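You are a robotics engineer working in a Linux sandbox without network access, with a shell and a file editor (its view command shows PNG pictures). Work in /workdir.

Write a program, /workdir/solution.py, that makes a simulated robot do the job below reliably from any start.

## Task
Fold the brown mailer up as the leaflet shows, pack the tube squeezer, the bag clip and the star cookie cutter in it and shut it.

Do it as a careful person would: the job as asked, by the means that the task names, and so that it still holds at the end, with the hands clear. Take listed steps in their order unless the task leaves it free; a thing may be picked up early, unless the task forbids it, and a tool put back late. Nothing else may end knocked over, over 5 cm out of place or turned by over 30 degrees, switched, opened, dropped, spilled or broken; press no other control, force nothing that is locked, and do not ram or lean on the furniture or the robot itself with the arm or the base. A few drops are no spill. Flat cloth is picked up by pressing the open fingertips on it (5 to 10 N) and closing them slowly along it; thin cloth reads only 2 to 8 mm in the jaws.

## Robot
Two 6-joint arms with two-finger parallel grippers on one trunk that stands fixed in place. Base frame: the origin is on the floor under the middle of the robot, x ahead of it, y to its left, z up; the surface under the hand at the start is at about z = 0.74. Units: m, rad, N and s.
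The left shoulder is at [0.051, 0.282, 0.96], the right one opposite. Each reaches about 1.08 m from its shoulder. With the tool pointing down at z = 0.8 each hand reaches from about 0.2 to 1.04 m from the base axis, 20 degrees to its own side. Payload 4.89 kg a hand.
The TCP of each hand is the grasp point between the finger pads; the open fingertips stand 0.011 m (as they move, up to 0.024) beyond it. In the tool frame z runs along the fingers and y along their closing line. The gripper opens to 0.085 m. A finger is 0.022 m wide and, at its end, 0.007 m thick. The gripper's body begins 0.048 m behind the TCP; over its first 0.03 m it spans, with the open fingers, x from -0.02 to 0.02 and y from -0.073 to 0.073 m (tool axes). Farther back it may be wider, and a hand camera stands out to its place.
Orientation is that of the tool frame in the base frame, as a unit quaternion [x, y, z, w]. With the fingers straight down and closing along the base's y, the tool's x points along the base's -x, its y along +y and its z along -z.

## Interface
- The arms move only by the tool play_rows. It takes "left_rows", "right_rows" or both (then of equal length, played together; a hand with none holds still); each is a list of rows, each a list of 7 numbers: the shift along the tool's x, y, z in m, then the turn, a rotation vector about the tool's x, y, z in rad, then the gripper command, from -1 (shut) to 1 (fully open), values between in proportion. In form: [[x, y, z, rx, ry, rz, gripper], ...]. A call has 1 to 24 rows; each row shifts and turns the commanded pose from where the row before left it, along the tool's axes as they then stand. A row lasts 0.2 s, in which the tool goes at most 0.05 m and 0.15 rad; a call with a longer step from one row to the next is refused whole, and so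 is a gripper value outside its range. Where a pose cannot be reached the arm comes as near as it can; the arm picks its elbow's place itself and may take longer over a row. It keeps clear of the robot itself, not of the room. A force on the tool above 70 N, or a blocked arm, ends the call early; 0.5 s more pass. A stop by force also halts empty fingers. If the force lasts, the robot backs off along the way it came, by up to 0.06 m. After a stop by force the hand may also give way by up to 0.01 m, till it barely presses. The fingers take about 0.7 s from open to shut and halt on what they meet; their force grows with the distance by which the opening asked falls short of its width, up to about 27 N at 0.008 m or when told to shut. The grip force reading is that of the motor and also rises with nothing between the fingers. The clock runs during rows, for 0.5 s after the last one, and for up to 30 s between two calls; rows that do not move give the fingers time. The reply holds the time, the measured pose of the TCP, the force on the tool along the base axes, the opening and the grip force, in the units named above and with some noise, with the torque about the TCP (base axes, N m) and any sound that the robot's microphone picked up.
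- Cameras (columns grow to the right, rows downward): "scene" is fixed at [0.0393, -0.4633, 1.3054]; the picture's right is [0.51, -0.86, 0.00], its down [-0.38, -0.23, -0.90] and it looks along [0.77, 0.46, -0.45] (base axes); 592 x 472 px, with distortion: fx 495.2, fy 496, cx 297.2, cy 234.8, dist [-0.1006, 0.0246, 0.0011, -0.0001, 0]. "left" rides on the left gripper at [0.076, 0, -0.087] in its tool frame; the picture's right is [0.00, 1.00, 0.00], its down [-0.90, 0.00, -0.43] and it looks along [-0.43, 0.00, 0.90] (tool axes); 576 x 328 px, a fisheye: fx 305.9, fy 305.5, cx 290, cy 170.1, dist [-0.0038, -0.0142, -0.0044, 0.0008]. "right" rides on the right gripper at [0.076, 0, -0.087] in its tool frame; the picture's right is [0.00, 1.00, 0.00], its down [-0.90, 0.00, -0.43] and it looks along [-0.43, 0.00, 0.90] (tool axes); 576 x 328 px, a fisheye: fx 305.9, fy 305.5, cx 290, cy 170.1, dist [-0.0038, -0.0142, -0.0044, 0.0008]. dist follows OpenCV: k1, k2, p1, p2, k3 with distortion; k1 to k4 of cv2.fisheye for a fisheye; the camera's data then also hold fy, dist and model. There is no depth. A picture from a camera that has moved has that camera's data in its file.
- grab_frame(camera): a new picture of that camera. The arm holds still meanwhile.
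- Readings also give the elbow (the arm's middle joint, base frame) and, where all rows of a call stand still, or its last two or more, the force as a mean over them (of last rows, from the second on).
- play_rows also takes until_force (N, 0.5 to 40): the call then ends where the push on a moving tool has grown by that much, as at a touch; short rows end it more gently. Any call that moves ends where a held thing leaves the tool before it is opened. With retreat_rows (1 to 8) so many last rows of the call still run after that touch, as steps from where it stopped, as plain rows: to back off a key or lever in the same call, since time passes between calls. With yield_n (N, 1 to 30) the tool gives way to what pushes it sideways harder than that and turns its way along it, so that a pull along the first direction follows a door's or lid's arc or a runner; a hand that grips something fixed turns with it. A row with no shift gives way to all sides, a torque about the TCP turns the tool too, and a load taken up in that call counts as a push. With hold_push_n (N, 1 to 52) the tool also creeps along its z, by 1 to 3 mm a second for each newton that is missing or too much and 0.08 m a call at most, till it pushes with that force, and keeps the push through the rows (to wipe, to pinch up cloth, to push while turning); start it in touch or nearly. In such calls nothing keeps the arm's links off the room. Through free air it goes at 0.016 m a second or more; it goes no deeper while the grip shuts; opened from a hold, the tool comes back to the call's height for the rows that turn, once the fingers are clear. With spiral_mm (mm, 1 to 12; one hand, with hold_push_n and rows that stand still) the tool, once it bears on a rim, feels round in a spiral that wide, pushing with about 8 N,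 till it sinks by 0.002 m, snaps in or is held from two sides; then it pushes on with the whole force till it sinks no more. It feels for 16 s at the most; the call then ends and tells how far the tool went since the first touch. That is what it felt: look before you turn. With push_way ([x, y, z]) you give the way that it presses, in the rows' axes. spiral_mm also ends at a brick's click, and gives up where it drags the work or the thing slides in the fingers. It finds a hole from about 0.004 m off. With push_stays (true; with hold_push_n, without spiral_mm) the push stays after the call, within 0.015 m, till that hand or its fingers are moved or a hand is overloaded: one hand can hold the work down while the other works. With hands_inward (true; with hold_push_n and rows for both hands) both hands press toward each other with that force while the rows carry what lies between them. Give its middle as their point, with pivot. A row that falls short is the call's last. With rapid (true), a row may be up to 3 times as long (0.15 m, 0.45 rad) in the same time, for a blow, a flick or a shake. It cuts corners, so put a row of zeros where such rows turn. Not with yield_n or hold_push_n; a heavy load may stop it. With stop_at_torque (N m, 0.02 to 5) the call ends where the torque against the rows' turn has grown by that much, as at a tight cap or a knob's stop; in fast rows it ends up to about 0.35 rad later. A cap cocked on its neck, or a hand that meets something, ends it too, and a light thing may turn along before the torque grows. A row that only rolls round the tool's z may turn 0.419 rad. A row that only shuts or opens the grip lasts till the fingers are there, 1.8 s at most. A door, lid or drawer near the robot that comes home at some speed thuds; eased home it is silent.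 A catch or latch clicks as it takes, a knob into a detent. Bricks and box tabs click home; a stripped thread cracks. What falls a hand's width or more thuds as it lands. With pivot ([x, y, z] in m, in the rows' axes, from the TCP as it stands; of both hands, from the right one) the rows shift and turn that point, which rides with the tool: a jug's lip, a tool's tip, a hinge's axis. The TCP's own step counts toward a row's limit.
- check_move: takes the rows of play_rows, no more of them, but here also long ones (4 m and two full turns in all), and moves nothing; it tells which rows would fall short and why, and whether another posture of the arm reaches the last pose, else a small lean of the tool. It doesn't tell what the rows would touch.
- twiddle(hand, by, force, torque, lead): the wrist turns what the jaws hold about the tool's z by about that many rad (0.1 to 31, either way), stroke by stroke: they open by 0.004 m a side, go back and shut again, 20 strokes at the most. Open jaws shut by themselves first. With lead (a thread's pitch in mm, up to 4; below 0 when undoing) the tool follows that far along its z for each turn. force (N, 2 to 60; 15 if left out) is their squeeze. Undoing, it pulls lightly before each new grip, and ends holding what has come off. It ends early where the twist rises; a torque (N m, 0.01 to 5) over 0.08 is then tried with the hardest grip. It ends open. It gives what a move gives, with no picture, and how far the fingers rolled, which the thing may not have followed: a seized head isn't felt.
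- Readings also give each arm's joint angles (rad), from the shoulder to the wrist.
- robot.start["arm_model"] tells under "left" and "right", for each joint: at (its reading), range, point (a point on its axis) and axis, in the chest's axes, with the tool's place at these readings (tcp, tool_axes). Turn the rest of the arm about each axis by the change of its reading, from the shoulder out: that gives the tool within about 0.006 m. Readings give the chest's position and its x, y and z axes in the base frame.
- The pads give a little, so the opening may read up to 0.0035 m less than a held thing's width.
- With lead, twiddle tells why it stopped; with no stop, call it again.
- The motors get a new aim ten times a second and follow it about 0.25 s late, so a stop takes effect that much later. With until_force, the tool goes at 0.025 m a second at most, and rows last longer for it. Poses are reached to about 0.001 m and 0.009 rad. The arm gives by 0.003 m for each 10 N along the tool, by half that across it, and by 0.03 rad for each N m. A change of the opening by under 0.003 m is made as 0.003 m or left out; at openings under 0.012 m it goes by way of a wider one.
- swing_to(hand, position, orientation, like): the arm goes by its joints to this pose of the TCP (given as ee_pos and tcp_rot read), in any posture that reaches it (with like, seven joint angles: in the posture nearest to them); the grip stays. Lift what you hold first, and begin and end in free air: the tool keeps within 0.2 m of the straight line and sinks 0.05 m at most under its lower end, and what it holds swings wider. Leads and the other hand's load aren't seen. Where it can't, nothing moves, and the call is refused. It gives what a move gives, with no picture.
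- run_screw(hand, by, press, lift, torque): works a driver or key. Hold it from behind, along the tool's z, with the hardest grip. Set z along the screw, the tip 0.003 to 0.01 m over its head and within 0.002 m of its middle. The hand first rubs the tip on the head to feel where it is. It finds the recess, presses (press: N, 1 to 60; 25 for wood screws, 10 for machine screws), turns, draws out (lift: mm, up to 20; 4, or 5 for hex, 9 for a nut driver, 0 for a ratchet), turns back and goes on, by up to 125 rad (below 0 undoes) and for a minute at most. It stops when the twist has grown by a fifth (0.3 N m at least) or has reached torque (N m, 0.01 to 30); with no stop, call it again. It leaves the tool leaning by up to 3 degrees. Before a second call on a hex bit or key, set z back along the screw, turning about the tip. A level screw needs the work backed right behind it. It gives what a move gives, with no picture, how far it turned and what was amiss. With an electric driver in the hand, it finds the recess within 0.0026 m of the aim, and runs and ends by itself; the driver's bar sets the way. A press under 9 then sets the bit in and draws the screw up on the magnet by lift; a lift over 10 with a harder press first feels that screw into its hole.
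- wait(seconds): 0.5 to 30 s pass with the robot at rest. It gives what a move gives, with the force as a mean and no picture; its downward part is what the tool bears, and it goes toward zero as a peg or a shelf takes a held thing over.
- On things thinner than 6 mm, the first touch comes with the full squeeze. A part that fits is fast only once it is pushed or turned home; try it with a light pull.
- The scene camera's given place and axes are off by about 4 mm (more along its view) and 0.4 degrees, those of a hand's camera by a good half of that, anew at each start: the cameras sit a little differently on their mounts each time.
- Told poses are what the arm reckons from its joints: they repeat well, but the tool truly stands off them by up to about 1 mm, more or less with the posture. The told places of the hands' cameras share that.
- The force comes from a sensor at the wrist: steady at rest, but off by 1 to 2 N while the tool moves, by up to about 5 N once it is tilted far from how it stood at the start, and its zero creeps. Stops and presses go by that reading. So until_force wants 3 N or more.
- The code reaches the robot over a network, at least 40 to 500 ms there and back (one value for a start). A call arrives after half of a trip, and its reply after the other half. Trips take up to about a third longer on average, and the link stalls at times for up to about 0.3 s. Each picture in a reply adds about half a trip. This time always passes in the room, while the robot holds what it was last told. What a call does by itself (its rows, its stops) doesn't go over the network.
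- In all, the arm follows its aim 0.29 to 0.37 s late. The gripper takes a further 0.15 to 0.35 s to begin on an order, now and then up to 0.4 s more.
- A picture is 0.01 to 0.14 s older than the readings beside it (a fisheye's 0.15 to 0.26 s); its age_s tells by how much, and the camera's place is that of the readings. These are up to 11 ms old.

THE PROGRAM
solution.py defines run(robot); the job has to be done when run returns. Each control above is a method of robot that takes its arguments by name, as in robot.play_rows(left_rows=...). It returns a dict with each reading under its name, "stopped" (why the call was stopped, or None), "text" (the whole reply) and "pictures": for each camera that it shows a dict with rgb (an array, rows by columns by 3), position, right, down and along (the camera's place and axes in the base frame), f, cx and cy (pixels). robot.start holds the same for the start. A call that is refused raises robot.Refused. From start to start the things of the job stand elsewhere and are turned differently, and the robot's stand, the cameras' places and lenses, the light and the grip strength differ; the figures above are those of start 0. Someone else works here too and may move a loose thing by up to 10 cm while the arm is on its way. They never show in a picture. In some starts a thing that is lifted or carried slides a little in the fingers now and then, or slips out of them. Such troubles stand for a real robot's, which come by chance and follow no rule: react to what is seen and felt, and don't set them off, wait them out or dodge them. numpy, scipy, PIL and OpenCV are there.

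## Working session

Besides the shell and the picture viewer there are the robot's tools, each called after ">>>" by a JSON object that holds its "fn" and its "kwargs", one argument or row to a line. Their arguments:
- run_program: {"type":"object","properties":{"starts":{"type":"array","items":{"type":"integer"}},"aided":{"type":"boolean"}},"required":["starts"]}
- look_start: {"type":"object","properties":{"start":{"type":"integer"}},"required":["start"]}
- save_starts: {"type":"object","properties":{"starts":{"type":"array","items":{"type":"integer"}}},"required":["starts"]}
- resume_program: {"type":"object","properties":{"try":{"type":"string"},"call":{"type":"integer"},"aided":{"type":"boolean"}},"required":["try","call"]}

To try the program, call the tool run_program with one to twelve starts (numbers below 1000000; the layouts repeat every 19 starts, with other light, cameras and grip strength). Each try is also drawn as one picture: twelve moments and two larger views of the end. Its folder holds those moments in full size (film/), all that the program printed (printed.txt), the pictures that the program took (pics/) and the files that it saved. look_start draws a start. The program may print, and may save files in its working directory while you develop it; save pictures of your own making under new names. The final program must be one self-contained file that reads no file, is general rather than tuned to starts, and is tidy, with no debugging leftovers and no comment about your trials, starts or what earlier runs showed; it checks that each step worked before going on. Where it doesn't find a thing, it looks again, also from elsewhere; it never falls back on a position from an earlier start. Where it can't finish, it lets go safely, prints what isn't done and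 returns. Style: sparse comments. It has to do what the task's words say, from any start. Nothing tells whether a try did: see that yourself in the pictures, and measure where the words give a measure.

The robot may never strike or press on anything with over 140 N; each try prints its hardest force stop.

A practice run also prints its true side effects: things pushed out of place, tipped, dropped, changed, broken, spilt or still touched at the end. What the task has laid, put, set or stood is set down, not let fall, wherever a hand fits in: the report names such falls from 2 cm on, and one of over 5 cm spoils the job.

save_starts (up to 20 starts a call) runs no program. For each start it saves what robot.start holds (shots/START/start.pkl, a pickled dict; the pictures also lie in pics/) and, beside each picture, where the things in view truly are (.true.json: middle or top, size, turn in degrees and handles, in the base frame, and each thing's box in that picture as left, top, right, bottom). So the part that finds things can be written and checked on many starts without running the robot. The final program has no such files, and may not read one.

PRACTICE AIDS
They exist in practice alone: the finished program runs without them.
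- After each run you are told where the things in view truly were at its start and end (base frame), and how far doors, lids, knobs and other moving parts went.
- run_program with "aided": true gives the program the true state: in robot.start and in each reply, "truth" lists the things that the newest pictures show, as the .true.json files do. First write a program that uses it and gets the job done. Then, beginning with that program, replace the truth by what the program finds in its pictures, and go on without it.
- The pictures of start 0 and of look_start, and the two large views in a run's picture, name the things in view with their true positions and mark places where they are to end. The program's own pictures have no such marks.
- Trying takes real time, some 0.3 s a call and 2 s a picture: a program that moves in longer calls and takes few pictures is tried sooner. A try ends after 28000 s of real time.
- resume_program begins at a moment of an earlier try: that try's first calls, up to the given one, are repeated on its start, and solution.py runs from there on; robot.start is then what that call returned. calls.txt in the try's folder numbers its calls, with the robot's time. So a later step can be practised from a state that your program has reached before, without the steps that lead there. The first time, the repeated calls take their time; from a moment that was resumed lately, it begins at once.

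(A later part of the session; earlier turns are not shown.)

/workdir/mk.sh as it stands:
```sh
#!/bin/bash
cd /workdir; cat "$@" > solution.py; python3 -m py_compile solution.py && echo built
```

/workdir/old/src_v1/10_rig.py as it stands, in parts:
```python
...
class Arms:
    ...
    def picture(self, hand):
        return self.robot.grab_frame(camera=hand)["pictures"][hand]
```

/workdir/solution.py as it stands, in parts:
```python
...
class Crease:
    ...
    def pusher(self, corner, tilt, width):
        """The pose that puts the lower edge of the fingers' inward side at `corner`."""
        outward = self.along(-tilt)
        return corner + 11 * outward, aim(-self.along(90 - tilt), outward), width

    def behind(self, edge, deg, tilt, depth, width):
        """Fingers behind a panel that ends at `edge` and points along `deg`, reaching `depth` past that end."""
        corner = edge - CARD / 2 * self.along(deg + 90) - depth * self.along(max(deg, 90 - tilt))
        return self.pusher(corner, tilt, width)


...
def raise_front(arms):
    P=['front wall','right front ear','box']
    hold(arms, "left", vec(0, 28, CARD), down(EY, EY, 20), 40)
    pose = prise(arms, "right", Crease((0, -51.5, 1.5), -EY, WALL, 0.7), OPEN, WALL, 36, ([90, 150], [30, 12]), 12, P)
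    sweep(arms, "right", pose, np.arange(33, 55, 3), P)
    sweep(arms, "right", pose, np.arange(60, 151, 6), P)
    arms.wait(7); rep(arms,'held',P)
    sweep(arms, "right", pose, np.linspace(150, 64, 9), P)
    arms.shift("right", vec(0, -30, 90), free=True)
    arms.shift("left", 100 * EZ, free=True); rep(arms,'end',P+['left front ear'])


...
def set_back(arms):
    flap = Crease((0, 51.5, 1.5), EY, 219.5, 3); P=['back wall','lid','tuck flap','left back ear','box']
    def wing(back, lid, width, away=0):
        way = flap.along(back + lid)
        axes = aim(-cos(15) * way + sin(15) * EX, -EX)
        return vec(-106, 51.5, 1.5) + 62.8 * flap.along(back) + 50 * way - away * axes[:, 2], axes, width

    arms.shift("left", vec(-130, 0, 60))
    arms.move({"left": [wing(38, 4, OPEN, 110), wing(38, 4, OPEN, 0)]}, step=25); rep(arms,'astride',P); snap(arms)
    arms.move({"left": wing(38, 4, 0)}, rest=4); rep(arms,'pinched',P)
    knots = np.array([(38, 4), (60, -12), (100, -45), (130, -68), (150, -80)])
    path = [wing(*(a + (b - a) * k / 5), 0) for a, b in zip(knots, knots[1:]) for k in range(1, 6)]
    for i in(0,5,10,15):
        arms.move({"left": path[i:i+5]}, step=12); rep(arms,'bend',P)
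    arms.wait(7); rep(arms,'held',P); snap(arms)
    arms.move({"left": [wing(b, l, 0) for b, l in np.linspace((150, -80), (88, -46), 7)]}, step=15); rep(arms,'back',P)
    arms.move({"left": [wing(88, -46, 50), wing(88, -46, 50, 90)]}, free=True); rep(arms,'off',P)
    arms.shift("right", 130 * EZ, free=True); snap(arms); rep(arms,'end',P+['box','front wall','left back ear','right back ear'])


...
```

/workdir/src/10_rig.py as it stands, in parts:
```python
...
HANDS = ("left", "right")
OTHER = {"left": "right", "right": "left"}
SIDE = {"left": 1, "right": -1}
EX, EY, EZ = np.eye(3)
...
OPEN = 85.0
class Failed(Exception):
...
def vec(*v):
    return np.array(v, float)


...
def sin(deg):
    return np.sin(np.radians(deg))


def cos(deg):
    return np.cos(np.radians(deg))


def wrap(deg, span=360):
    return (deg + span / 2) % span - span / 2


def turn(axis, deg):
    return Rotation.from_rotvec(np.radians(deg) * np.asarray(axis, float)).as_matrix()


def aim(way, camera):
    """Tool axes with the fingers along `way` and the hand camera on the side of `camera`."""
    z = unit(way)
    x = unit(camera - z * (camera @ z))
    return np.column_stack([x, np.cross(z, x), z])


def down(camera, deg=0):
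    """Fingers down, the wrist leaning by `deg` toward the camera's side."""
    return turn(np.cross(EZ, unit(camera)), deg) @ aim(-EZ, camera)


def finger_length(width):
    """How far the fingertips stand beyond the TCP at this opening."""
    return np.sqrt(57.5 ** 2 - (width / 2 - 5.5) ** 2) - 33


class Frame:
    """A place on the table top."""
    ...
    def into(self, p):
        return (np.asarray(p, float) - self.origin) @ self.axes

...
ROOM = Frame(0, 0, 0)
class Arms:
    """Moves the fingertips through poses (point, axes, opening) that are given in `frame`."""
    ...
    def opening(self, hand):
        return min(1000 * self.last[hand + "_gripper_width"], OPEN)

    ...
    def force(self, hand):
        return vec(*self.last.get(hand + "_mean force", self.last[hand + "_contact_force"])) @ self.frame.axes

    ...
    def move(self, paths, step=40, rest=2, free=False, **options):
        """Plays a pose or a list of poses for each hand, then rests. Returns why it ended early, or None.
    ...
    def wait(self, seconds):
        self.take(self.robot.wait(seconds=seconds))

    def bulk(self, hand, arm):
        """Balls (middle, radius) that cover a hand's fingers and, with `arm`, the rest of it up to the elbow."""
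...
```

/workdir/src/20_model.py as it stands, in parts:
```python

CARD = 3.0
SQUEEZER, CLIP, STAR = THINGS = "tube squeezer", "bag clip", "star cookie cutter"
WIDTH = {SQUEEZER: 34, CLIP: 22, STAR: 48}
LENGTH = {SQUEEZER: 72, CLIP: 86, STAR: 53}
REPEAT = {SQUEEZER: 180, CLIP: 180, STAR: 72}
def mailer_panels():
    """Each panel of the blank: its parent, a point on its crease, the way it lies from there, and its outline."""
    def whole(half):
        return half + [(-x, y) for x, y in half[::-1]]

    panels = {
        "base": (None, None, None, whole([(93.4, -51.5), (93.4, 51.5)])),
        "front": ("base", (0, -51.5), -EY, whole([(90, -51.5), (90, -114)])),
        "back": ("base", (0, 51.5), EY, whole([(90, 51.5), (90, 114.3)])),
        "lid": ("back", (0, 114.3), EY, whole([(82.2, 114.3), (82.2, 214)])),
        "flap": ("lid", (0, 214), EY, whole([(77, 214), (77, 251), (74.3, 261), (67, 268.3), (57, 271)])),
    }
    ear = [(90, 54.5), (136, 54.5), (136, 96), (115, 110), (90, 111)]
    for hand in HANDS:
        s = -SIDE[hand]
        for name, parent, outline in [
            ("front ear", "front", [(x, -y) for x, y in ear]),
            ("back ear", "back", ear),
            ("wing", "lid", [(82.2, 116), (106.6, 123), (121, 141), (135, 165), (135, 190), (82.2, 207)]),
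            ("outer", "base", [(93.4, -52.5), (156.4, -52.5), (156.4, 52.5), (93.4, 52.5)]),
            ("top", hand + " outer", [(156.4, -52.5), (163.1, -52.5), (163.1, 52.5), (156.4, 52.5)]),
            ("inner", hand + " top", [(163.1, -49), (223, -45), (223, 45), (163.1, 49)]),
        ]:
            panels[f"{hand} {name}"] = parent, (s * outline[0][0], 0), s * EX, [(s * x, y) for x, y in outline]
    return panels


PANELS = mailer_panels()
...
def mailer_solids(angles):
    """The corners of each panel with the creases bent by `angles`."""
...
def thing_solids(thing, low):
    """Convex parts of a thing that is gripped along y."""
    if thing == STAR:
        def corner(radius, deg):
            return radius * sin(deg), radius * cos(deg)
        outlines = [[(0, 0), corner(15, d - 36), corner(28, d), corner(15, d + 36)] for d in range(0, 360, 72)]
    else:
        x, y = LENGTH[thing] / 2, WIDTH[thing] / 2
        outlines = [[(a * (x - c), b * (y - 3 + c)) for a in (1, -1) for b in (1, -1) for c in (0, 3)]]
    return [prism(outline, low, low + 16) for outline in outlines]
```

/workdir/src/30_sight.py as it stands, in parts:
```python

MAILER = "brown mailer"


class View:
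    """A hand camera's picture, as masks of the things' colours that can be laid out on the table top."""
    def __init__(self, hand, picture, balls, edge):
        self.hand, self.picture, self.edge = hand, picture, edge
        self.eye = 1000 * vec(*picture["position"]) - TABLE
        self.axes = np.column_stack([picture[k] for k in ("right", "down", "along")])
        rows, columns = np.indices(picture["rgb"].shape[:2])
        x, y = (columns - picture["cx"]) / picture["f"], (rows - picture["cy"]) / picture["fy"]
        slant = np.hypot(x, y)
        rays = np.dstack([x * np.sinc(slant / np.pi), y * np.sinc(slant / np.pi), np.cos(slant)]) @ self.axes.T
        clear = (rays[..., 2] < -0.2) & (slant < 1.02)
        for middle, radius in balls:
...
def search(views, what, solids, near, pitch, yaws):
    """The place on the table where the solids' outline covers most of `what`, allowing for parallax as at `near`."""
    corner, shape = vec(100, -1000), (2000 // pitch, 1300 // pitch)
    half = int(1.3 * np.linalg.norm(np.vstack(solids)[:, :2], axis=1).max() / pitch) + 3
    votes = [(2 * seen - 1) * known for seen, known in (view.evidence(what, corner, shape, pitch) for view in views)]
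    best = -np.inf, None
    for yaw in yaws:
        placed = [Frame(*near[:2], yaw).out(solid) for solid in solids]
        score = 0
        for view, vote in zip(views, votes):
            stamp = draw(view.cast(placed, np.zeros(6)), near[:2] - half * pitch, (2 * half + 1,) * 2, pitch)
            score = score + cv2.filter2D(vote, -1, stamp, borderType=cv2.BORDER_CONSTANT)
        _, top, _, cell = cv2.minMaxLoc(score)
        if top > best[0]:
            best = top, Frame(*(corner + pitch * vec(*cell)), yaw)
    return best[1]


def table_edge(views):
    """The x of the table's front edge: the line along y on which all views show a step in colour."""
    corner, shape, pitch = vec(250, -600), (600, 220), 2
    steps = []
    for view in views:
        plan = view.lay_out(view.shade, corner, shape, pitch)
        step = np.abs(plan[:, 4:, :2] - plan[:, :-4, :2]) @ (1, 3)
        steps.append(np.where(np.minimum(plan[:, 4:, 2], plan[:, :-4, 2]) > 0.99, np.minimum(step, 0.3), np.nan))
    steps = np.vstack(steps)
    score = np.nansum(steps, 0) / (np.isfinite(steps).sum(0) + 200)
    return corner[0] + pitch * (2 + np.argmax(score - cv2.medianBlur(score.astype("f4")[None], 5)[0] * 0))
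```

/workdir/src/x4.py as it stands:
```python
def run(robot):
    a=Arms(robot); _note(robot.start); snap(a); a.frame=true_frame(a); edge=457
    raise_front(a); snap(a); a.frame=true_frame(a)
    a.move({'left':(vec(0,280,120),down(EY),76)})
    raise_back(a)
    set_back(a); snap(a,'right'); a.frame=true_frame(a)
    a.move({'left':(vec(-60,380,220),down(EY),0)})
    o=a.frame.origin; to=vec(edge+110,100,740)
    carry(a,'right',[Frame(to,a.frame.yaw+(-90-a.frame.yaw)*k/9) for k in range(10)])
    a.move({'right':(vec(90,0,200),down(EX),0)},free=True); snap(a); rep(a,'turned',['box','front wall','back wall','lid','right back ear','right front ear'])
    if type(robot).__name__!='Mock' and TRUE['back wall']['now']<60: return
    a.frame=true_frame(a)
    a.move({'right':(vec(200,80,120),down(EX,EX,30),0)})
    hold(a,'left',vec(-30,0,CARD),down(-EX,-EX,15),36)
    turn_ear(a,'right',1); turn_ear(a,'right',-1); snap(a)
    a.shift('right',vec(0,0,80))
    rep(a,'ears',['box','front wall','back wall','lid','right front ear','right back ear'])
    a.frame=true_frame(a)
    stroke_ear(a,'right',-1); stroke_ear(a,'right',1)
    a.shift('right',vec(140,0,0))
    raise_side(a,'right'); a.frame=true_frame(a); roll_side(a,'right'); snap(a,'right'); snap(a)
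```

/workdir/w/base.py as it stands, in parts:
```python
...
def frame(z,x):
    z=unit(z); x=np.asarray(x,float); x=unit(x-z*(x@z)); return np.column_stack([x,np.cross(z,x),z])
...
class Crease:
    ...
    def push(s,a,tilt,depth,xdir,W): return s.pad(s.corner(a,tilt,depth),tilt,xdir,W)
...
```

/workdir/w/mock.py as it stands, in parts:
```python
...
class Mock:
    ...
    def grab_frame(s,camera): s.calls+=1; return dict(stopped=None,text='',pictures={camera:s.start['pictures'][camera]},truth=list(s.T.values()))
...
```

View /workdir/w/a.png

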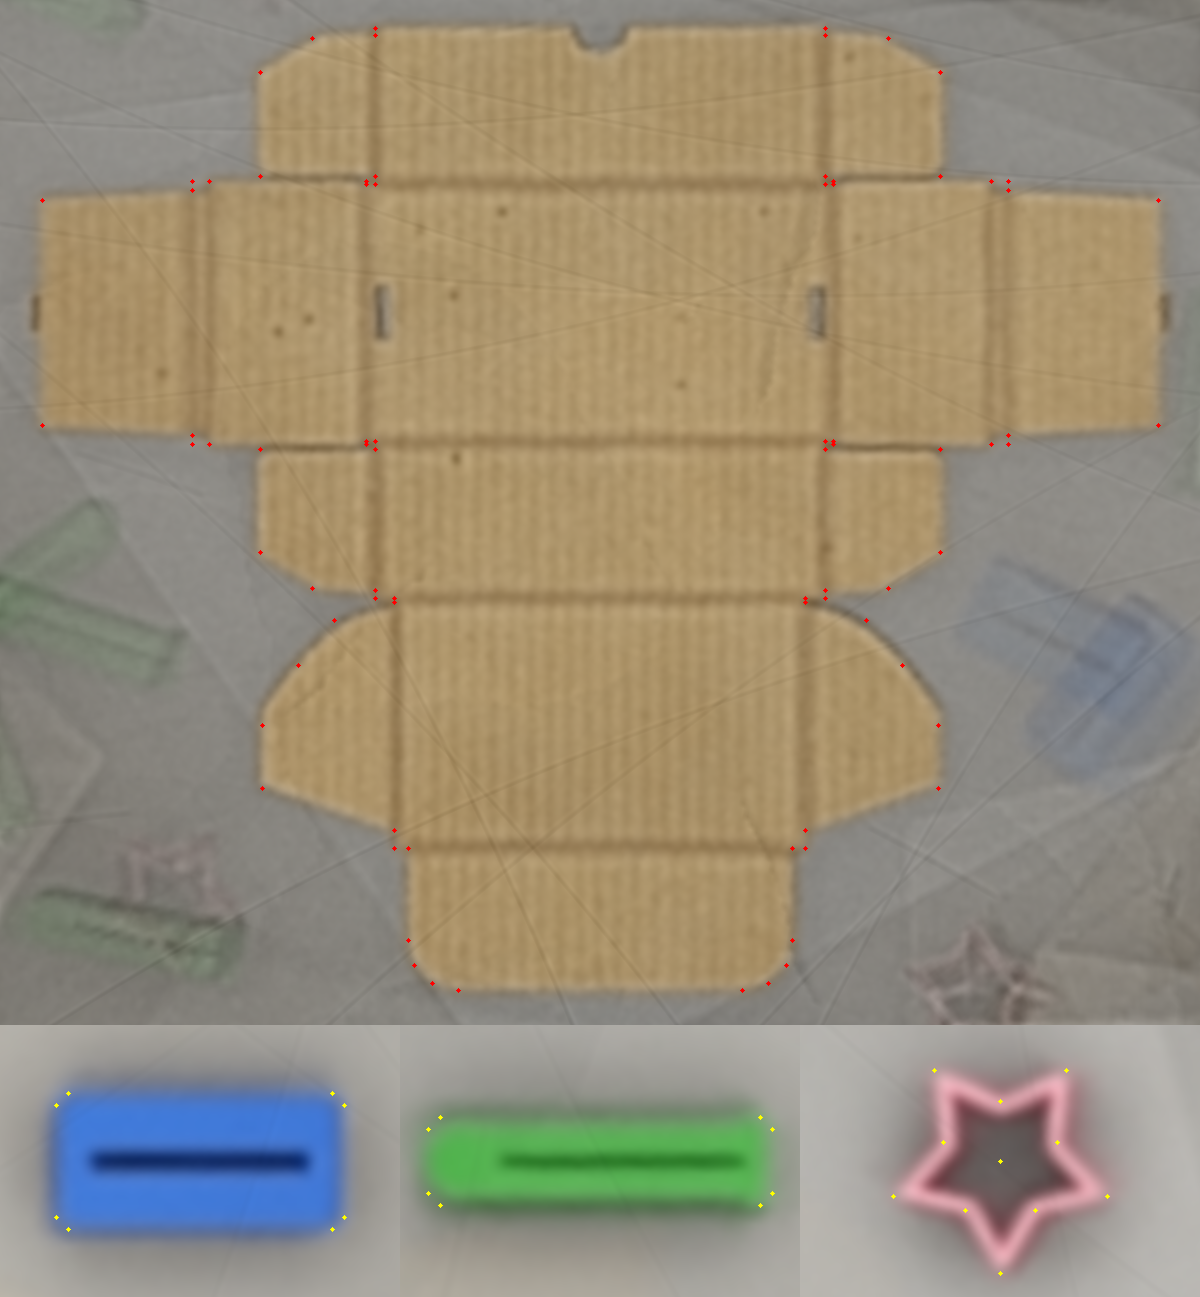

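```bash
cd /workdir && python3 - <<'EOF'
s=open('src/20_model.py').read()
s=s.replace("(90, -114)]","(90, -114.4)]").replace("[(82.2, 116), (106.6, 123), (121, 141), (135, 165), (135, 190), (82.2, 207)]","[(82.2, 115), (97, 118), (109, 125), (122, 140), (135.4, 160),\n                             (135.4, 190), (82.2, 207)]").replace("(223, -45), (223, 45)","(223.4, -45.5), (223.4, 45.5)").replace("corner(15, d - 36), corner(28, d), corner(15, d + 36)","corner(16, d - 36), corner(28, d), corner(16, d + 36)").replace("CLIP: 22, STAR: 48","CLIP: 20, STAR: 48")
open('src/20_model.py','w').write(s)
s=open('src/30_sight.py').read()
s=s.replace("""            score = score + cv2.filter2D(vote, -1, stamp, borderType=cv2.BORDER_CONSTANT)
""","""            stamp = 1.5 * stamp - 0.5 * cv2.dilate(stamp, np.ones((5, 5)))
            score = score + cv2.filter2D(vote, -1, stamp, borderType=cv2.BORDER_CONSTANT)
""").replace("np.argmax(score - cv2.medianBlur(score.astype(\"f4\")[None], 5)[0] * 0)","np.argmax(score)").replace("/ pitch) + 3\n","/ pitch) + 4\n")
s=s.replace('MAILER = "brown mailer"\n\n\n','')
open('src/30_sight.py','w').write(s)
s=open('src/20_model.py').read()
s=s.replace('CARD = 3.0\n','CARD = 3.0\nMAILER = "brown mailer"\n')
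open('src/20_model.py','w').write(s)
EOF
cat > src/40_fold.py <<'EOF'


class Crease:
    """A level fold line through `point`, whose panel lies flat along `out` and bows by `bow` when it is lifted."""

    def __init__(self, point, out, length, bow=0):
        self.point, self.out, self.length, self.bow = vec(*point), vec(*out), length, bow

    def along(self, deg):
        return cos(deg) * self.out + sin(deg) * EZ

    def edge(self, deg):
        return self.point + self.length * self.along(deg)

    def pusher(self, corner, tilt, width):
        """The pose that puts the lower edge of the fingers' inward side at `corner`."""
        outward = self.along(-tilt)
        return corner + 11 * outward, aim(-self.along(90 - tilt), outward), width

    def behind(self, edge, deg, tilt, depth, width):
        """Fingers behind a panel that ends at `edge` and points along `deg`, reaching `depth` past that end."""
        corner = edge - CARD / 2 * self.along(deg + 90) - depth * self.along(max(deg, 90 - tilt))
        return self.pusher(corner, tilt, width)


LID = Crease((0, 51.5, 64.3), EY, 99.7)


def outward(hand):
    """The mailer's side that a hand works on."""
    return -SIDE[hand] * EX


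def press(arms, hand, point, axes, push):
    """Presses on a point with shut fingers till they push with the force `push`."""
    arms.move({hand: [(point + 90 * EZ, axes, 0), (point + 6 * EZ, axes, 0)]}, free=True)
    zero = arms.force(hand)
    arms.shift(hand, (0.2 * push[2] - 5) * EZ, step=4)
    for _ in range(5):
        missing = push + arms.force(hand) - zero
        if np.abs(missing).max() < 3.5:
            return True
        arms.shift(hand, np.clip(0.3 * missing, -4, 4), step=3)
    return abs(missing[2]) < 8


def prise(arms, hand, crease, width, arm, ajar):
    """Bends a flat panel's last `arm` mm up by friction on its edge, far enough for them to stay ajar."""
    def at(r, z):
        return crease.pusher(crease.point * (1, 1, 0) + r * crease.out + z * EZ, 0, width)

    def lifted(deg):
        edge = crease.point + (crease.length - arm) * crease.out + (arm + r - crease.length) * crease.along(deg)
        return crease.behind(edge, deg, 0, -z, width)

    r, z = crease.length + 8, 0.5
    arms.move({hand: [at(r, 70), at(r, 5)]}, free=True)
    zero = arms.force(hand)
    while z > -3.5 and (arms.force(hand) - zero)[2] < 1.8:
        z -= 0.7
        arms.move({hand: at(r, z)})
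    r, felt = crease.length + 2, 0
    while felt < 9:
        r -= np.clip((10.5 - felt) / 3.5, 0.6, 1.5)
        if r < crease.length - 10:
            arms.move({hand: at(crease.length + 8, 5)}, step=10)
            return
        arms.move({hand: at(r, z)}, step=2)
        felt = (arms.force(hand) - zero) @ crease.out
    found = (arms.tip(hand) - crease.point) @ crease.out - 11 - crease.length
    r -= found
    crease.point += found * crease.out
    arms.move({hand: [lifted(deg) for deg in ajar * np.linspace(0, 1, 21)[1:] ** 1.5]})
    arms.wait(2)
    arms.move({hand: [lifted(0.8 * ajar), at(r + 10, 0.6 * arm * sin(ajar)), at(r + 10, 5)]}, step=10)


def scoop(arms, hand, crease, width, tilts, depth, top):
    """Gets under a panel that is ajar and lifts it to `top`. Returns the fingers' pose for each of its angles."""
    def pose(deg):
        edge = crease.point + (crease.length - crease.bow) * crease.along(deg)
        tilt = np.interp(deg, *tilts) * np.clip((crease.length * sin(min(deg, 90)) - 15) / 14, 0, 1)
        return crease.behind(edge, deg, tilt, np.interp(deg + tilt, [55, 85], [10, depth]), width)

    begin = np.degrees(15 / crease.length)
    arms.move({hand: pose(begin)}, step=4)
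    angles = [*(begin + (30 - begin) * np.linspace(0, 1, 15)[1:] ** 2), *range(33, 52, 3), *range(55, top + 1, 5)]
    arms.move({hand: [pose(deg) for deg in angles]})
    return pose


def raise_front(arms):
    front = Crease((0, -51.5, 1.5), -EY, 62.5, 0.7)
    prise(arms, "right", front, OPEN, 62.5, 36)
    pose = scoop(arms, "right", front, OPEN, ([90, 150], [30, 12]), 12, 150)
    arms.wait(7)
    arms.move({"right": [pose(deg) for deg in np.linspace(150, 64, 9)]}, rest=0)
    arms.shift("right", vec(0, -30, 40), rest=0)


def lift_lid(arms):
    """Lifts the lid and the back wall off the table, so that a wing can be gripped."""
    back = Crease((0, 51.5, 1.5), EY, 219.5, 3)
    prise(arms, "left", back, 76, 156.7, 30)
    pose = scoop(arms, "left", back, 76, ([0], [36]), 22, 80)
    arms.wait(4)
    arms.move({"left": [pose(deg) for deg in np.linspace(80, 40, 8)]}, rest=0)
    arms.shift("left", 60 * EY, free=True)


def raise_back(arms, back, lid):
    """Steers the lid by its wing, which overbends the back wall and bends the lid back out of the way."""
    def wing(back, lid, width, away=0, above=0):
        way = LID.along(back + lid)
        axes = aim(-cos(15) * way + sin(15) * EX, -EX)
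        return vec(-106, 51.5, 1.5 + above) + 62.8 * LID.along(back) + 50 * way - away * axes[:, 2], axes, width

    first = max(back, 38), back + lid - max(back, 38)
    arms.move({"left": [wing(*first, OPEN, 110, 90), wing(*first, OPEN, 110), wing(*first, OPEN)]}, step=25, free=True)
    arms.move({"left": wing(*first, 0)}, rest=4)
    last = first
    if arms.opening("left") > 1.2:
        knots = [first] + [k for k in ((60, -12), (100, -45), (130, -68), (150, -80)) if k[0] > first[0] + 10]
        arms.move({"left": [wing(*k, 0) for a, b in zip(knots, knots[1:]) for k in np.linspace(a, b, 6)[1:]]}, step=12)
        arms.wait(7)
        last = 88, -46
        arms.move({"left": [wing(*k, 0) for k in np.linspace(knots[-1], last, 7)]}, step=15)
    arms.move({"left": [wing(*last, 50), wing(*last, 50, 90)]}, free=True)


def carry(arms, to):
    """Slides the tray to a place by its front wall."""
    now, axes = arms.frame, down(-EX)
    arms.move({"right": [(vec(0, -56, 130), axes, 40), (vec(0, -56, 34), axes, 40)]}, step=30, rest=0, free=True)
    arms.move({"right": (vec(0, -53, 32), axes, 0)}, rest=4)
    if arms.opening("right") > 1.2:
        ends = (*now.origin[:2], now.yaw), (*to.origin[:2], now.yaw + wrap(to.yaw - now.yaw))
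        places = [Frame(*place) for place in np.linspace(*ends, 10)]
        arms.move({"right": [(now.into(p.out((0, -51.5, 32))), now.axes.T @ p.axes @ axes, 0) for p in places]}, step=20)
        arms.frame = to
    arms.move({"right": (vec(0, -54, 34), axes, 36)}, rest=3)


def turn_ear(arms, hand, end):
    """Overbends the ear of the front (`end` = -1) or back (1) wall, so that it springs back to square."""
    out = outward(hand)

    def pose(deg, clear=0, radius=36, z=22):
        along, normal = cos(deg) * out - sin(deg) * end * EY, sin(deg) * out + cos(deg) * end * EY
        gap = CARD / 2 + np.abs(normal) @ (11, 7.5, 0) + clear
        axes = turn(EX, np.interp(deg, [0, 40], [0, 18]) * (end > 0)) @ down(out, np.interp(deg, [40, 90], [30, 12]))
        return 90 * out + vec(0, 51.5 * end, z) + radius * along + gap * normal, axes, 0

    arms.move({hand: [pose(0, 27, 85, 120), pose(0, 27, 85)]}, rest=0)
    arms.move({hand: pose(0, 27)}, step=25, free=True)
    arms.move({hand: [pose(deg) for deg in range(0, 161, 10)]}, step=12)
    arms.wait(5)
    arms.move({hand: [pose(deg) for deg in range(150, 69, -20)] + [pose(70, 60)]}, step=20, free=True)


def stroke_ear(arms, hand, end):
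    """Draws a wall upright by the top of its ear."""
    out = outward(hand)

    def pose(y, z):
        return 91 * out + vec(0, y * end, z), down(out, 5), 0

    arms.move({hand: [pose(25, 95), pose(44, 70)]}, free=True)
    arms.move({hand: [pose(44, 60.5), pose(24, 58)]}, step=5)
    arms.shift(hand, 35 * EZ, free=True)


def raise_side(arms, hand):
    """Lifts a side panel against the ears and bends its inner wall over them."""
    out = outward(hand)
    side = Crease(93.4 * out + 1.5 * EZ, out, 129.6, 4.5)

    def over(deg):
        edge = side.point + 63 * EZ + 66.7 * side.along(deg)
        return side.behind(edge, deg, np.interp(deg, [90, 170], [32, 10]), 20, 60)

    prise(arms, hand, side, 60, 64, 50)
    pose = scoop(arms, hand, side, 60, ([0], [32]), 20, 90)
    arms.move({hand: [over(deg) for deg in range(100, 181, 10)]})
    arms.wait(4)
    arms.move({hand: [over(deg) for deg in (160, 140, 120)] + [pose(deg) for deg in (85, 70)]}, step=25, rest=0)
    arms.shift(hand, 50 * out + 20 * EZ, free=True)


def roll_side(arms, hand, wall, fold):
    """Squeezes the side's two walls together between the fingers and presses the tab home with the palm."""
    out = outward(hand)
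    side = Crease(93.4 * out + 1.5 * EZ, out, 63)

    def pose(wall, fold, clear=0):
        lean = np.interp(fold, [90, 180], [40, 0])
        across, normal = side.along(-lean), side.along(wall + fold - 90)
        tip = side.edge(wall) + 6.7 * side.along(wall + min(fold - 20, 90))
        tip += np.interp(fold, [100, 180], [30, 46]) * side.along(wall + fold)
        tip += (CARD / 2 + 7.5 * max(across @ normal, 0) + clear) * normal
        width = (94.9 - tip @ out) / cos(lean) if wall >= 90 else 52
        axes = turn(np.cross(EZ, out), lean) @ down(-EY, 36)
        return tip + width / 2 * across + 6.5 * side.along(90 - lean) + 20 * EY, axes, width

    upright = max(90, fold + 5)
    arms.move({hand: [pose(wall, fold, 70), pose(wall, fold, 10)]}, step=25, free=True)
    knots = [*np.linspace((wall, fold), (90, upright), 6)[1:], *np.linspace((90, upright), (90, 180), 10)[1:]]
    arms.move({hand: [pose(*k) for k in knots]}, step=10)
    point, axes, _ = pose(90, 180)
    arms.heard = ""
    arms.move({hand: (point, axes, 8)}, rest=3)
    arms.shift(hand, -12 * EZ, step=3)
    while "click" not in arms.heard and arms.force(hand)[2] < 48 and arms.pose(hand)[0][2] > -14:
        arms.shift(hand, -3 * EZ, step=2)
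    arms.move({hand: (vec(*point[:2], 20), axes, 30)}, step=5, rest=3)
    arms.shift(hand, 90 * EZ, free=True)
    return "click" in arms.heard


def fold_wing(arms, hand, lid):
    """Overbends a wing of the lid that rises at `lid`, so that it springs back to a little past square."""
    out, up, inward = outward(hand), LID.along(lid), LID.along(lid + 90)

    def along(deg):
        return cos(deg) * out + sin(deg) * inward

    def pose(deg, clear=0, give=10):
        tilt = np.interp(deg, [0, 60, 160], [58, 35, 12])
        edge = LID.point + 82.2 * out + 31 * up + 44 * along(deg) + give * cos(deg) * inward
        depth = np.interp(deg + tilt, [60, 110], [18, 11])
        corner = edge + CARD / 2 * along(deg - 90) - depth * along(max(deg, 90 - tilt))
        return corner + (11 + clear) * along(-tilt), aim(-cos(25) * along(90 - tilt) - sin(25) * up, along(-tilt)), 0

    point, axes, _ = pose(0, 12, 0)
    arms.move({hand: [(point + way, axes, 0) for way in (50 * out + 70 * EZ, 40 * out, 0)]}, step=25, free=True)
    arms.move({hand: [pose(deg) for deg in np.linspace(0, 166, 18)]}, step=10)
    arms.wait(5)
    arms.move({hand: [pose(deg) for deg in range(160, 79, -20)] + [pose(80, 50)]}, step=20, free=True)


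def fold_flap(arms, lid, flap):
    """Grips the tuck flap and bends it over, so that it stays at some 65 degrees."""
    def pose(deg, width, radius=27):
        return LID.edge(lid) + radius * LID.along(deg) - 20 * EX, aim(-LID.along(deg), -EX), width

    first = max(82, lid + flap)
    point = pose(lid + flap, 0)[0] + np.interp(first - lid - flap, [0, 36], [0, 12]) * LID.along(first - 90)
    axes = pose(first, 0)[1]
    arms.move({"left": [(point + way, axes, 64) for way in (vec(-130, 0, 30), -80 * EX, 0)]}, step=25, free=True)
    arms.move({"left": pose(first, 0)}, rest=4, step=5)
    last = first
    if arms.opening("left") > 1.2:
        arms.move({"left": [pose(deg, 0) for deg in np.linspace(first, 160, 9)]}, step=10)
        arms.wait(4)
        last = 115
        arms.move({"left": [pose(deg, 0) for deg in np.linspace(160, last, 9)]}, step=15)
    arms.move({"left": [pose(last, 40), pose(last, 40, 75)]}, free=True)


def lower_lid(arms, lid, flap):
    """Swings the lid down astride its corner: the near finger tucks the flap in, the far one bears on the lid."""
    axes = down(-EX)

    def pose(lid, flap, clear=0, above=0):
        near = LID.edge(lid) + 33 * LID.along(lid + flap) + (CARD / 2 + clear) * LID.along(lid + flap - 90)
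        near += np.interp(lid + flap, [160, 180], [7, 0]) * EY
        width = 60
        if lid > 110:
            far = LID.point[1] + (near[2] - LID.point[2] + 1.5 / cos(lid)) * cos(lid) / sin(lid)
            width = np.clip(far - near[1], 20, 60)
        return near + vec(15, width / 2, above), axes, width

    course = (70, 76), (90, 84), (110, 96), (125, 108), (140, 113), (149, 113)
    knots = [(lid, flap + 3)] + [k for k in course if k[0] > lid + 10]
    arms.move({"left": [pose(*knots[0], 14, 34), pose(*knots[0], 14)]}, step=25, free=True)
    arms.move({"left": [pose(*k) for a, b in zip(knots, knots[1:]) for k in np.linspace(a, b, 5)[1:]]}, step=8)
    ends = (-40, 18, 78), (-48, 17, 73), (-57, 16, 70), (-57, 16, 62)
    arms.move({"left": [(vec(15, (near + far) / 2, z), axes, far - near) for near, far, z in ends]}, step=3)
    arms.wait(2)
    arms.shift("left", 60 * EZ, step=15, free=True)
EOF
cat > src/70_job.py <<'EOF'


MIDDLE = vec(0, 46, 0)
DRAG_SPOTS = [vec(s * x, y, 0) for s in (1, -1) for x, y in (
    (190, 0), (125, 0), (110, -80), (110, 80), (106, 172), (45, 240), (45, -83), (50, 165), (60, 0))]
SURVEY = (500, 260, 18), (620, 200, 0)
SLOTS = {SQUEEZER: (8, 50), CLIP: (-20, -57), STAR: (-7, -7)}


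class Job:
    def __init__(self, robot):
        self.arms = Arms(robot)
        self.edge = 560
        self.mounts = {hand: np.zeros(6) for hand in HANDS}
        self.place, self.things = None, {}
        self.angles, self.loose = dict.fromkeys(PANELS, 0.0), set()
        self.holder = self.carrier = None
        self.packed = []

    # Looking

    def travel(self, poses, frame=ROOM, height=190):
        """Takes the hands up, across and down to poses in `frame`."""
        arms, paths = self.arms, {}
        arms.frame = frame
        for hand, (point, axes, width) in poses.items():
            now, *rest = arms.pose(hand)
            paths[hand] = [(vec(*now[:2], max(now[2], height)), *rest),
                           (vec(*point[:2], max(point[2], height)), axes, width), (point, axes, width)]
        if why := arms.move(paths, free=True):
            raise Failed(f"a hand met something on its way ({why})")

    def view(self, hand):
        arms = self.arms
        picture = arms.robot.grab_frame(camera=hand)["pictures"][hand]
        return View(hand, picture, arms.bulk(hand, False) + arms.bulk(OTHER[hand], True), self.edge)

    def watch(self, hands, camera=None, gap=140):
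        """Puts hands on their sides of the mailer and above it, with the cameras outward."""
        middle = self.place.out(MIDDLE)
        self.travel({hand: (middle + vec(0, gap * SIDE[hand], 260), down(SIDE[hand] * EY if camera is None else camera), OPEN)
                     for hand in hands})

    def survey(self, shift=0):
        """Views of the whole table."""
        self.release()
        views = []
        for x, y, lean in SURVEY:
            self.travel({h: (vec(x - shift, (y + 2 * shift) * SIDE[h], 430), down(-EX, -lean), OPEN) for h in HANDS})
            views += [self.view(hand) for hand in HANDS]
        return views

    def fit_mailer(self, views, place, changes, **options):
        angles = {**self.angles, **changes}
        names = sorted(self.loose | set(changes))

        def model(numbers):
            solids = mailer_solids({**angles, **dict(zip(names, numbers[3:]))})
            return [Frame(*numbers[:3]).out(solid) for solid in solids], self.mounts

        guess = *place.origin[:2], place.yaw, *(angles[name] for name in names)
        doubt = 30, 30, 10, *(20 if name in changes else 6 for name in names)
        numbers, miss = fit(views, MAILER, model, guess, doubt, **options)
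        return miss, Frame(*numbers[:3]), {name: deg for name, deg in zip(names, numbers[3:])}

    def locate(self, views, outcomes, anywhere):
        """Fits the mailer to the views, starting from the likeliest of the outcomes (each a set of angles)."""
        fits = []
        for changes in outcomes:
            place = self.place
            if anywhere:
                near = place.origin if place else vec(self.edge + 150, 0, 0)
                place = search(views, MAILER, mailer_solids({**self.angles, **changes}), near, 6, range(0, 360, 6))
            fits.append((self.fit_mailer(views, place, changes, pitches=(4,)), changes))
        (_, place, angles), changes = min(fits, key=lambda f: f[0][0])
        miss, place, angles = self.fit_mailer(views, place, {name: angles[name] for name in changes})
        if miss < 0.13:
            self.place = place
            self.angles.update(angles)
            self.loose |= set(changes)
        return miss < 0.13

    def look(self, *outcomes):
        """Finds the mailer anew with the free hands, and with it the angles that a step may have left."""
        for attempt in range(4):
            hands = [hand for hand in HANDS if hand != self.holder]
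            if attempt % 2:
                views = self.survey(25 * (attempt - 1))
            else:
                self.watch(hands)
                views = [self.view(hand) for hand in hands]
            found = self.locate(views, outcomes or [{}], False) or self.locate(views, outcomes or [{}], True)
            if found and attempt % 2 == 0:
                self.arms.frame = self.place
                return views
        raise Failed("the mailer cannot be made out")

    def calibrate(self):
        """Works out how the cameras sit on the hands, from views of the flat blank with the hands turned three ways."""
        solids = mailer_solids({})

        def model(numbers):
            return [Frame(*numbers[:3]).out(solid) for solid in solids], dict(zip(HANDS, numbers[3:].reshape(2, 6)))

        for _ in range(3):
            views = self.look()
            self.watch(HANDS, -EX, 120)
            views += [self.view(hand) for hand in HANDS]
            for hand in HANDS:
                middle = self.place.out(MIDDLE) + 260 * EZ
                self.travel({hand: (middle + 50 * SIDE[hand] * EY, down(-SIDE[hand] * EY), OPEN),
                             OTHER[hand]: (middle - 300 * SIDE[hand] * EY, down(-EX), OPEN)})
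                views.append(self.view(hand))
            guess = *self.place.origin[:2], self.place.yaw, *np.zeros(12)
            numbers, miss = fit(views, MAILER, model, guess, (30, 30, 10, *[2, 2, 2, 0.25, 0.25, 0.25] * 2), (2, 1))
            if miss < 0.06 and np.abs(numbers[3:]).max() < 10:
                self.place, self.mounts = Frame(*numbers[:3]), model(numbers)[1]
                return
        raise Failed("the cameras' views of the blank do not agree")

    def spot(self, thing, views, low=0):
        """Finds a thing in the views; tells whether it was there."""
        solids = thing_solids(thing, low)
        near = self.things[thing].origin if thing in self.things else vec(self.edge + 150, 0, 0)
        place = search(views, thing, solids, near, 4, range(0, REPEAT[thing], 12))
        numbers, miss = fit(views, thing, lambda n: ([Frame(*n).out(solid) for solid in solids], self.mounts),
                            (*place.origin[:2], place.yaw), (30, 30, 30))
        if miss < 0.6:
            self.things[thing] = Frame(*numbers)
        return miss < 0.6

    def seek(self, thing, views=None):
        for shift in (0, 50, -30):
            if self.spot(thing, views or self.survey(shift)):
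                return
            views = None
        raise Failed(f"the {thing} cannot be found")

    def take_stock(self):
        for shift in (0, 50, -30):
            views = self.survey(shift)
            self.edge = table_edge(views)
            views = [View(v.hand, v.picture, v.balls, self.edge) for v in views]
            if self.locate(views, [{}], True):
                break
        else:
            raise Failed("the mailer cannot be found")
        for thing in THINGS:
            self.seek(thing, views)
        self.across = Frame(max(self.edge + 150, 540), 100, 0)
        self.facing = Frame(max(self.edge + 110, 490), 120, -90)

    def until(self, task, done, step, tries=3):
        for _ in range(tries):
            if done():
                return
            step()
        if not done():
            raise Failed(f"could not {task}")

    # Handling the things

    def grip_place(self, thing):
        """The thing's frame, turned to the grip that keeps the fingers off the others and the camera toward the robot."""
        place = self.things[thing]
        others = [(other, p) for other, p in self.things.items() if other != thing]

        def worth(grip):
            tips = grip.out([(0, s * (WIDTH[thing] / 2 + 15), 0) for s in (1, -1)])
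            gaps = [np.linalg.norm(np.maximum(np.abs(p.into(tip)[:2]) - vec(LENGTH[other], WIDTH[other]) / 2, 0))
                    for other, p in others for tip in tips]
            return min(18, *gaps) - abs(grip.yaw) / 20

        grips = [Frame(*place.origin[:2], place.yaw + deg) for deg in range(0, 360, 36 if thing == STAR else 180)]
        grip = max((g for g in grips if abs(g.yaw) < 110), key=worth)
        return grip, worth(grip)

    def inside(self, thing):
        return self.angles["front"] > 45 and (np.abs(self.place.into(self.things[thing].origin)[:2]) < (86, 50)).all()

    def grasp(self, thing, height):
        """Takes a thing, looking at it from close by first. Returns the hand."""
        arms, axes, wide = self.arms, down(-EX), WIDTH[thing] + 22
        for _ in range(8):
            grip, low = self.grip_place(thing)[0], CARD * self.inside(thing)
            hand = "left" if grip.origin[1] > self.facing.origin[1] - 60 else "right"
            self.make_room(OTHER[hand], grip.origin)
            self.travel({hand: (110 * EZ, axes, wide)}, grip, height)
            if not self.spot(thing, [self.view(hand)], low):
                self.seek(thing)
                continue
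            arms.frame = self.grip_place(thing)[0]
            if not arms.frame.near(grip, 25, 180):
                continue
            arms.move({hand: [(80 * EZ, axes, wide), (28 * EZ, axes, wide)]}, step=25, rest=0)
            if not arms.move({hand: ((4 + low) * EZ, axes, wide)}, step=5, rest=1, until_force=8):
                tight = WIDTH[thing] - 14
                sink = finger_length(tight) - finger_length(WIDTH[thing])
                arms.move({hand: ((4 + low - sink) * EZ, axes, tight)}, rest=4)
                if arms.opening(hand) > tight + 4:
                    self.carrier = hand
                    return hand
            arms.shift(hand, 0 * EZ, wide, rest=3)
        raise Failed(f"could not grip the {thing}")

    def make_room(self, hand, point):
        """Moves an idle hand up and aside if it is near a point."""
        self.arms.frame = ROOM
        tip = self.arms.pose(hand)[0]
        if (tip[1] - point[1]) * SIDE[hand] < 260:
            self.travel({hand: (vec(min(tip[0], 650), point[1] + 300 * SIDE[hand], 260), down(-EX), OPEN)})

    def bring(self, thing, hand, path, to, low):
        """Carries the thing in the hand through points to the frame `to` and sets it down; tells whether it stayed in."""
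        arms, axes = self.arms, down(-EX)
        arms.frame = to
        point, first, tight = arms.pose(hand)
        points = [to.into(p) for p in path]
        legs = [(vec(*point[:2], points[0][2]), first, tight)] + [(p, axes, tight) for p in points]
        for leg in (legs[:1], legs[1:], [((18 + low) * EZ, axes, tight)]):
            stopped = arms.move({hand: leg}, step=25, rest=1)
            if stopped or arms.opening(hand) < tight + 4:
                break
        held = arms.opening(hand) > tight + 4
        self.set_down(low, WIDTH[thing] + 12)
        self.things[thing] = Frame(*to.out(arms.tip(hand))[:2], to.yaw)
        arms.shift(hand, 90 * EZ, step=25, free=True)
        return held

    def set_down(self, low, width):
        hand, self.carrier = self.carrier, None
        point, axes, tight = self.arms.pose(hand)
        if self.arms.opening(hand) > tight + 4:
            self.arms.move({hand: (vec(*point[:2], low + 1.5), axes, tight)}, step=2.5, rest=1, until_force=4)
        self.arms.shift(hand, 0 * EZ, width, rest=3)

    def in_the_way(self, thing):
        x, y, _ = self.things[thing].origin
        blank = self.place.out(np.vstack(mailer_solids({})))
        swept = np.vstack([blank + way - self.place.out(MIDDLE) for way in self.course()])
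        gap = -cv2.pointPolygonTest(cv2.convexHull(swept[:, :2].astype("f4")), (x, y), True)
        return gap < LENGTH[thing] / 2 + 5 or -190 < y < 465

    def park(self, thing):
        hand = self.grasp(thing, 110)
        others = [p.origin for other, p in self.things.items() if other != thing]
        ys = (520, 600) if hand == "left" else (-330, -440)
        spots = [vec(self.edge + x, y, 0) for y in ys for x in (80, 200)]
        spot = max(spots, key=lambda s: min(110, *(np.linalg.norm(s - other) for other in others)))
        self.bring(thing, hand, [spot + 36 * EZ], Frame(*spot[:2], 0), 0)
        self.check(thing, hand)

    def check(self, thing, hand, low=0):
        """Looks at where a thing lies now, from the hand that has just left it."""
        if not self.spot(thing, [self.view(hand)], low):
            self.seek(thing)

    def clear_table(self):
        def blocking():
            return [thing for thing in THINGS if self.in_the_way(thing)]

        self.until("clear the table", lambda: not blocking(),
                   lambda: self.park(max(blocking(), key=lambda thing: self.grip_place(thing)[1] // 6)), 7)

    # Placing and holding the mailer

    def course(self):
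        """The way of the blank's middle to the workplace, keeping away from the back of the table."""
        now, to = self.place.out(MIDDLE), self.across.out(MIDDLE)
        return [now, vec(min(now[0], to[0]), to[1], 0), to]

    def drag(self):
        """Slides and turns the flat blank toward the workplace under two fingers."""
        arms, now, course = self.arms, self.place, self.course()
        spin = np.clip(1.08 * wrap(self.across.yaw - now.yaw), -65, 65)
        way = [(point, 0) for point in course] + [(course[-1], deg) for deg in np.linspace(0, spin, 7)[1:]]
        tracks = [np.array([point + turn(EZ, now.yaw + deg) @ (spot - MIDDLE) for point, deg in way]) for spot in DRAG_SPOTS]
        tracks = [t for t in tracks if t[:, 0].min() > self.edge + 20 and t[:, 0].max() < min(self.edge + 400, 900)]
        pair = max(((a, b) for a in tracks for b in tracks), key=lambda p: (p[0] - p[1])[:, 1].min())

        def poses(index, z):
            return {hand: [(track[i] + z * EZ, turn(EZ, way[i][1] - spin / 2) @ down(-EX), 0) for i in index]
                    for hand, track in zip(HANDS, pair)}

        self.travel({hand: path[0] for hand, path in poses([0], 12).items()}, height=100)
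        arms.move(poses([0], -3), step=4)
        arms.move(poses(range(1, len(way)), -3), step=14)
        arms.move(poses([-1], 40), step=15, rest=0)
        self.place = Frame(*(course[-1] - turn(EZ, now.yaw + spin) @ MIDDLE)[:2], now.yaw + spin)
        self.look()

    def lay_across(self):
        def step():
            self.clear_table()
            self.look()
            self.drag()

        self.until("slide the blank into place", lambda: self.place.near(self.across, 25, 6), step, 9)

    def slide(self, to):
        self.release()
        self.make_room("left", self.place.origin)
        self.arms.frame = self.place
        carry(self.arms, to)
        self.place = self.arms.frame
        self.look()

    def bring_to(self, to):
        """Sees to it that the mailer is at a workplace."""
        if not self.place.near(to, 40, 10):
            self.release()
            if self.angles["front"] < 60:
                self.lay_across()
            else:
                self.until("slide the tray into place", lambda: self.place.near(to, 20, 6), lambda: self.slide(to))

    def hold(self, hand, to, point, axes, push):
        """Holds the mailer down at a workplace with one hand."""
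        self.bring_to(to)
        if self.holder != hand:
            if self.holder:
                self.release()
                self.look()
            self.arms.frame, self.holder = self.place, hand
            if not press(self.arms, hand, point, axes, push):
                raise Failed("could not hold the mailer down")
        self.arms.frame = self.place

    def hold_base(self, hand):
        out = outward(hand)
        self.hold(hand, self.facing, 32 * out + CARD * EZ, down(out, 15), -38 * EZ)

    def release(self):
        if self.holder:
            hand, self.holder = self.holder, None
            self.arms.shift(hand, 16 * EZ, step=6, rest=0)
            self.arms.shift(hand, 110 * EZ, free=True)

    # Folding

    def fold_front(self):
        def step():
            self.hold("left", self.across, vec(0, 28, CARD), down(EY, 20), -42 * EZ)
            raise_front(self.arms)
            self.release()
            self.look(*({"front": deg, "left front ear": ear, "right front ear": ear}
                        for deg, ear in ((85, -10), (45, 0), (5, 0))))

        self.until("raise the front wall", lambda: self.angles["front"] > 72, step, 4)

    def fold_back(self):
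        arms, angles = self.arms, self.angles

        def step():
            self.hold("right", self.across, vec(0, -24, CARD), down(-EY, 4), -34 * EZ)
            if angles["back"] + angles["lid"] < 22:
                lift_lid(arms)
                self.look({"back": 29, "lid": 13}, {"back": 0, "lid": 3})
            else:
                before = {name: angles[name] for name in ("back", "lid")}
                raise_back(arms, angles["back"], angles["lid"])
                self.release()
                self.look({"back": 80, "lid": -45, "left back ear": -13, "right back ear": -13}, before)

        self.until("raise the back wall", lambda: angles["back"] > 68, step, 6)

    def fold_ears(self, hand):
        ears = {1: f"{hand} back ear", -1: f"{hand} front ear"}

        def step():
            self.hold_base(OTHER[hand])
            before = {name: self.angles[name] for name in ears.values()}
            for end, name in ears.items():
                if before[name] < 60:
                    turn_ear(self.arms, hand, end)
            square = dict.fromkeys(before, 90)
            self.look(square, *({**square, name: deg} for name, deg in before.items()), before)

        self.until(f"turn the {hand} ears in", lambda: min(self.angles[name] for name in ears.values()) > 60, step)
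        for name in ears.values():
            self.fix({name: 90})

    def fix(self, angles):
        self.angles.update(angles)
        self.loose -= set(angles)

    def fold_side(self, hand):
        arms, angles = self.arms, self.angles
        names = [f"{hand} {part}" for part in ("outer", "top", "inner")]
        outer, top, inner = names

        def state(*degrees):
            return dict(zip(names, degrees))

        def step():
            self.hold_base(OTHER[hand])
            if angles[outer] < 30 or angles[top] + angles[inner] < 40:
                for end, wall in ((-1, "front"), (1, "back")):
                    if angles[wall] < 84 and angles[outer] < 30:
                        stroke_ear(arms, hand, end)
                arms.shift(hand, 140 * outward(hand), rest=0)
                raise_side(arms, hand)
                self.look(state(50, 18, 42), state(20, 5, 25), state(0, 0, 8))
            else:
                clicked = roll_side(arms, hand, angles[outer], angles[top] + angles[inner])
                self.look(state(90, 84, 96), state(50, 33, 70))
                if clicked and angles[outer] > 80:
                    self.fix({**state(89.6, 84, 96), "front": 89, "back": 89})

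        self.until(f"lock the {hand} side wall", lambda: angles[outer] > 80 and outer not in self.loose, step, 7)

    def lid_slope(self):
        return 180 - LID_TURN(self.angles)

    def fold_wing(self, hand):
        name = f"{hand} wing"

        def step():
            self.hold_base(OTHER[hand])
            fold_wing(self.arms, hand, self.angles["back"] + self.angles["lid"])
            self.look({name: 97}, {name: 60}, {name: 10})

        self.until(f"fold the {hand} wing", lambda: self.angles[name] > 89, step)

    def fold(self):
        self.take_stock()
        self.clear_table()
        self.lay_across()
        self.calibrate()
        self.fold_front()
        self.fold_back()
        for hand in ("right", "left"):
            self.fold_ears(hand)
        for hand in ("left", "right"):
            self.fold_side(hand)
        for hand in ("right", "left"):
            self.fold_wing(hand)
        self.release()

    # Packing and shutting

    def corners(self, thing):
        return self.place.into(self.things[thing].out(np.vstack(thing_solids(thing, 0))))

    def stowed(self, thing):
        """Whether a thing lies in the tray, clear of the ways of the wings and the flap."""
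        corners = self.corners(thing)
        return np.abs(corners[:, 0]).max() < 73 and -43 < corners[:, 1].min() and corners[:, 1].max() < 54

    def put_in(self, thing):
        self.look()
        self.bring_to(self.facing)
        hand = self.grasp(thing, 190)
        x, y = SLOTS[thing][0], 3.5
        path = [(x, y, 88)]
        if not self.inside(thing):
            out = outward(hand)[0]
            far = np.linalg.norm(self.things[thing].origin - self.place.origin) > 240
            path = [(190 * out, -14, 36 if far else 88), (150 * out, -14, 88), (x, -14, 88), (x, y, 76)]
        to = Frame(*self.place.out((x, y, 0))[:2], self.place.yaw + 90)
        self.bring(thing, hand, self.place.out(path), to, CARD)
        self.check(thing, hand, CARD)
        return hand

    def push_aside(self, thing):
        arms, side = self.arms, np.sign(SLOTS[thing][1])
        hand = "right" if side > 0 else "left"
        corners = self.corners(thing)
        y = corners[:, 1].mean()
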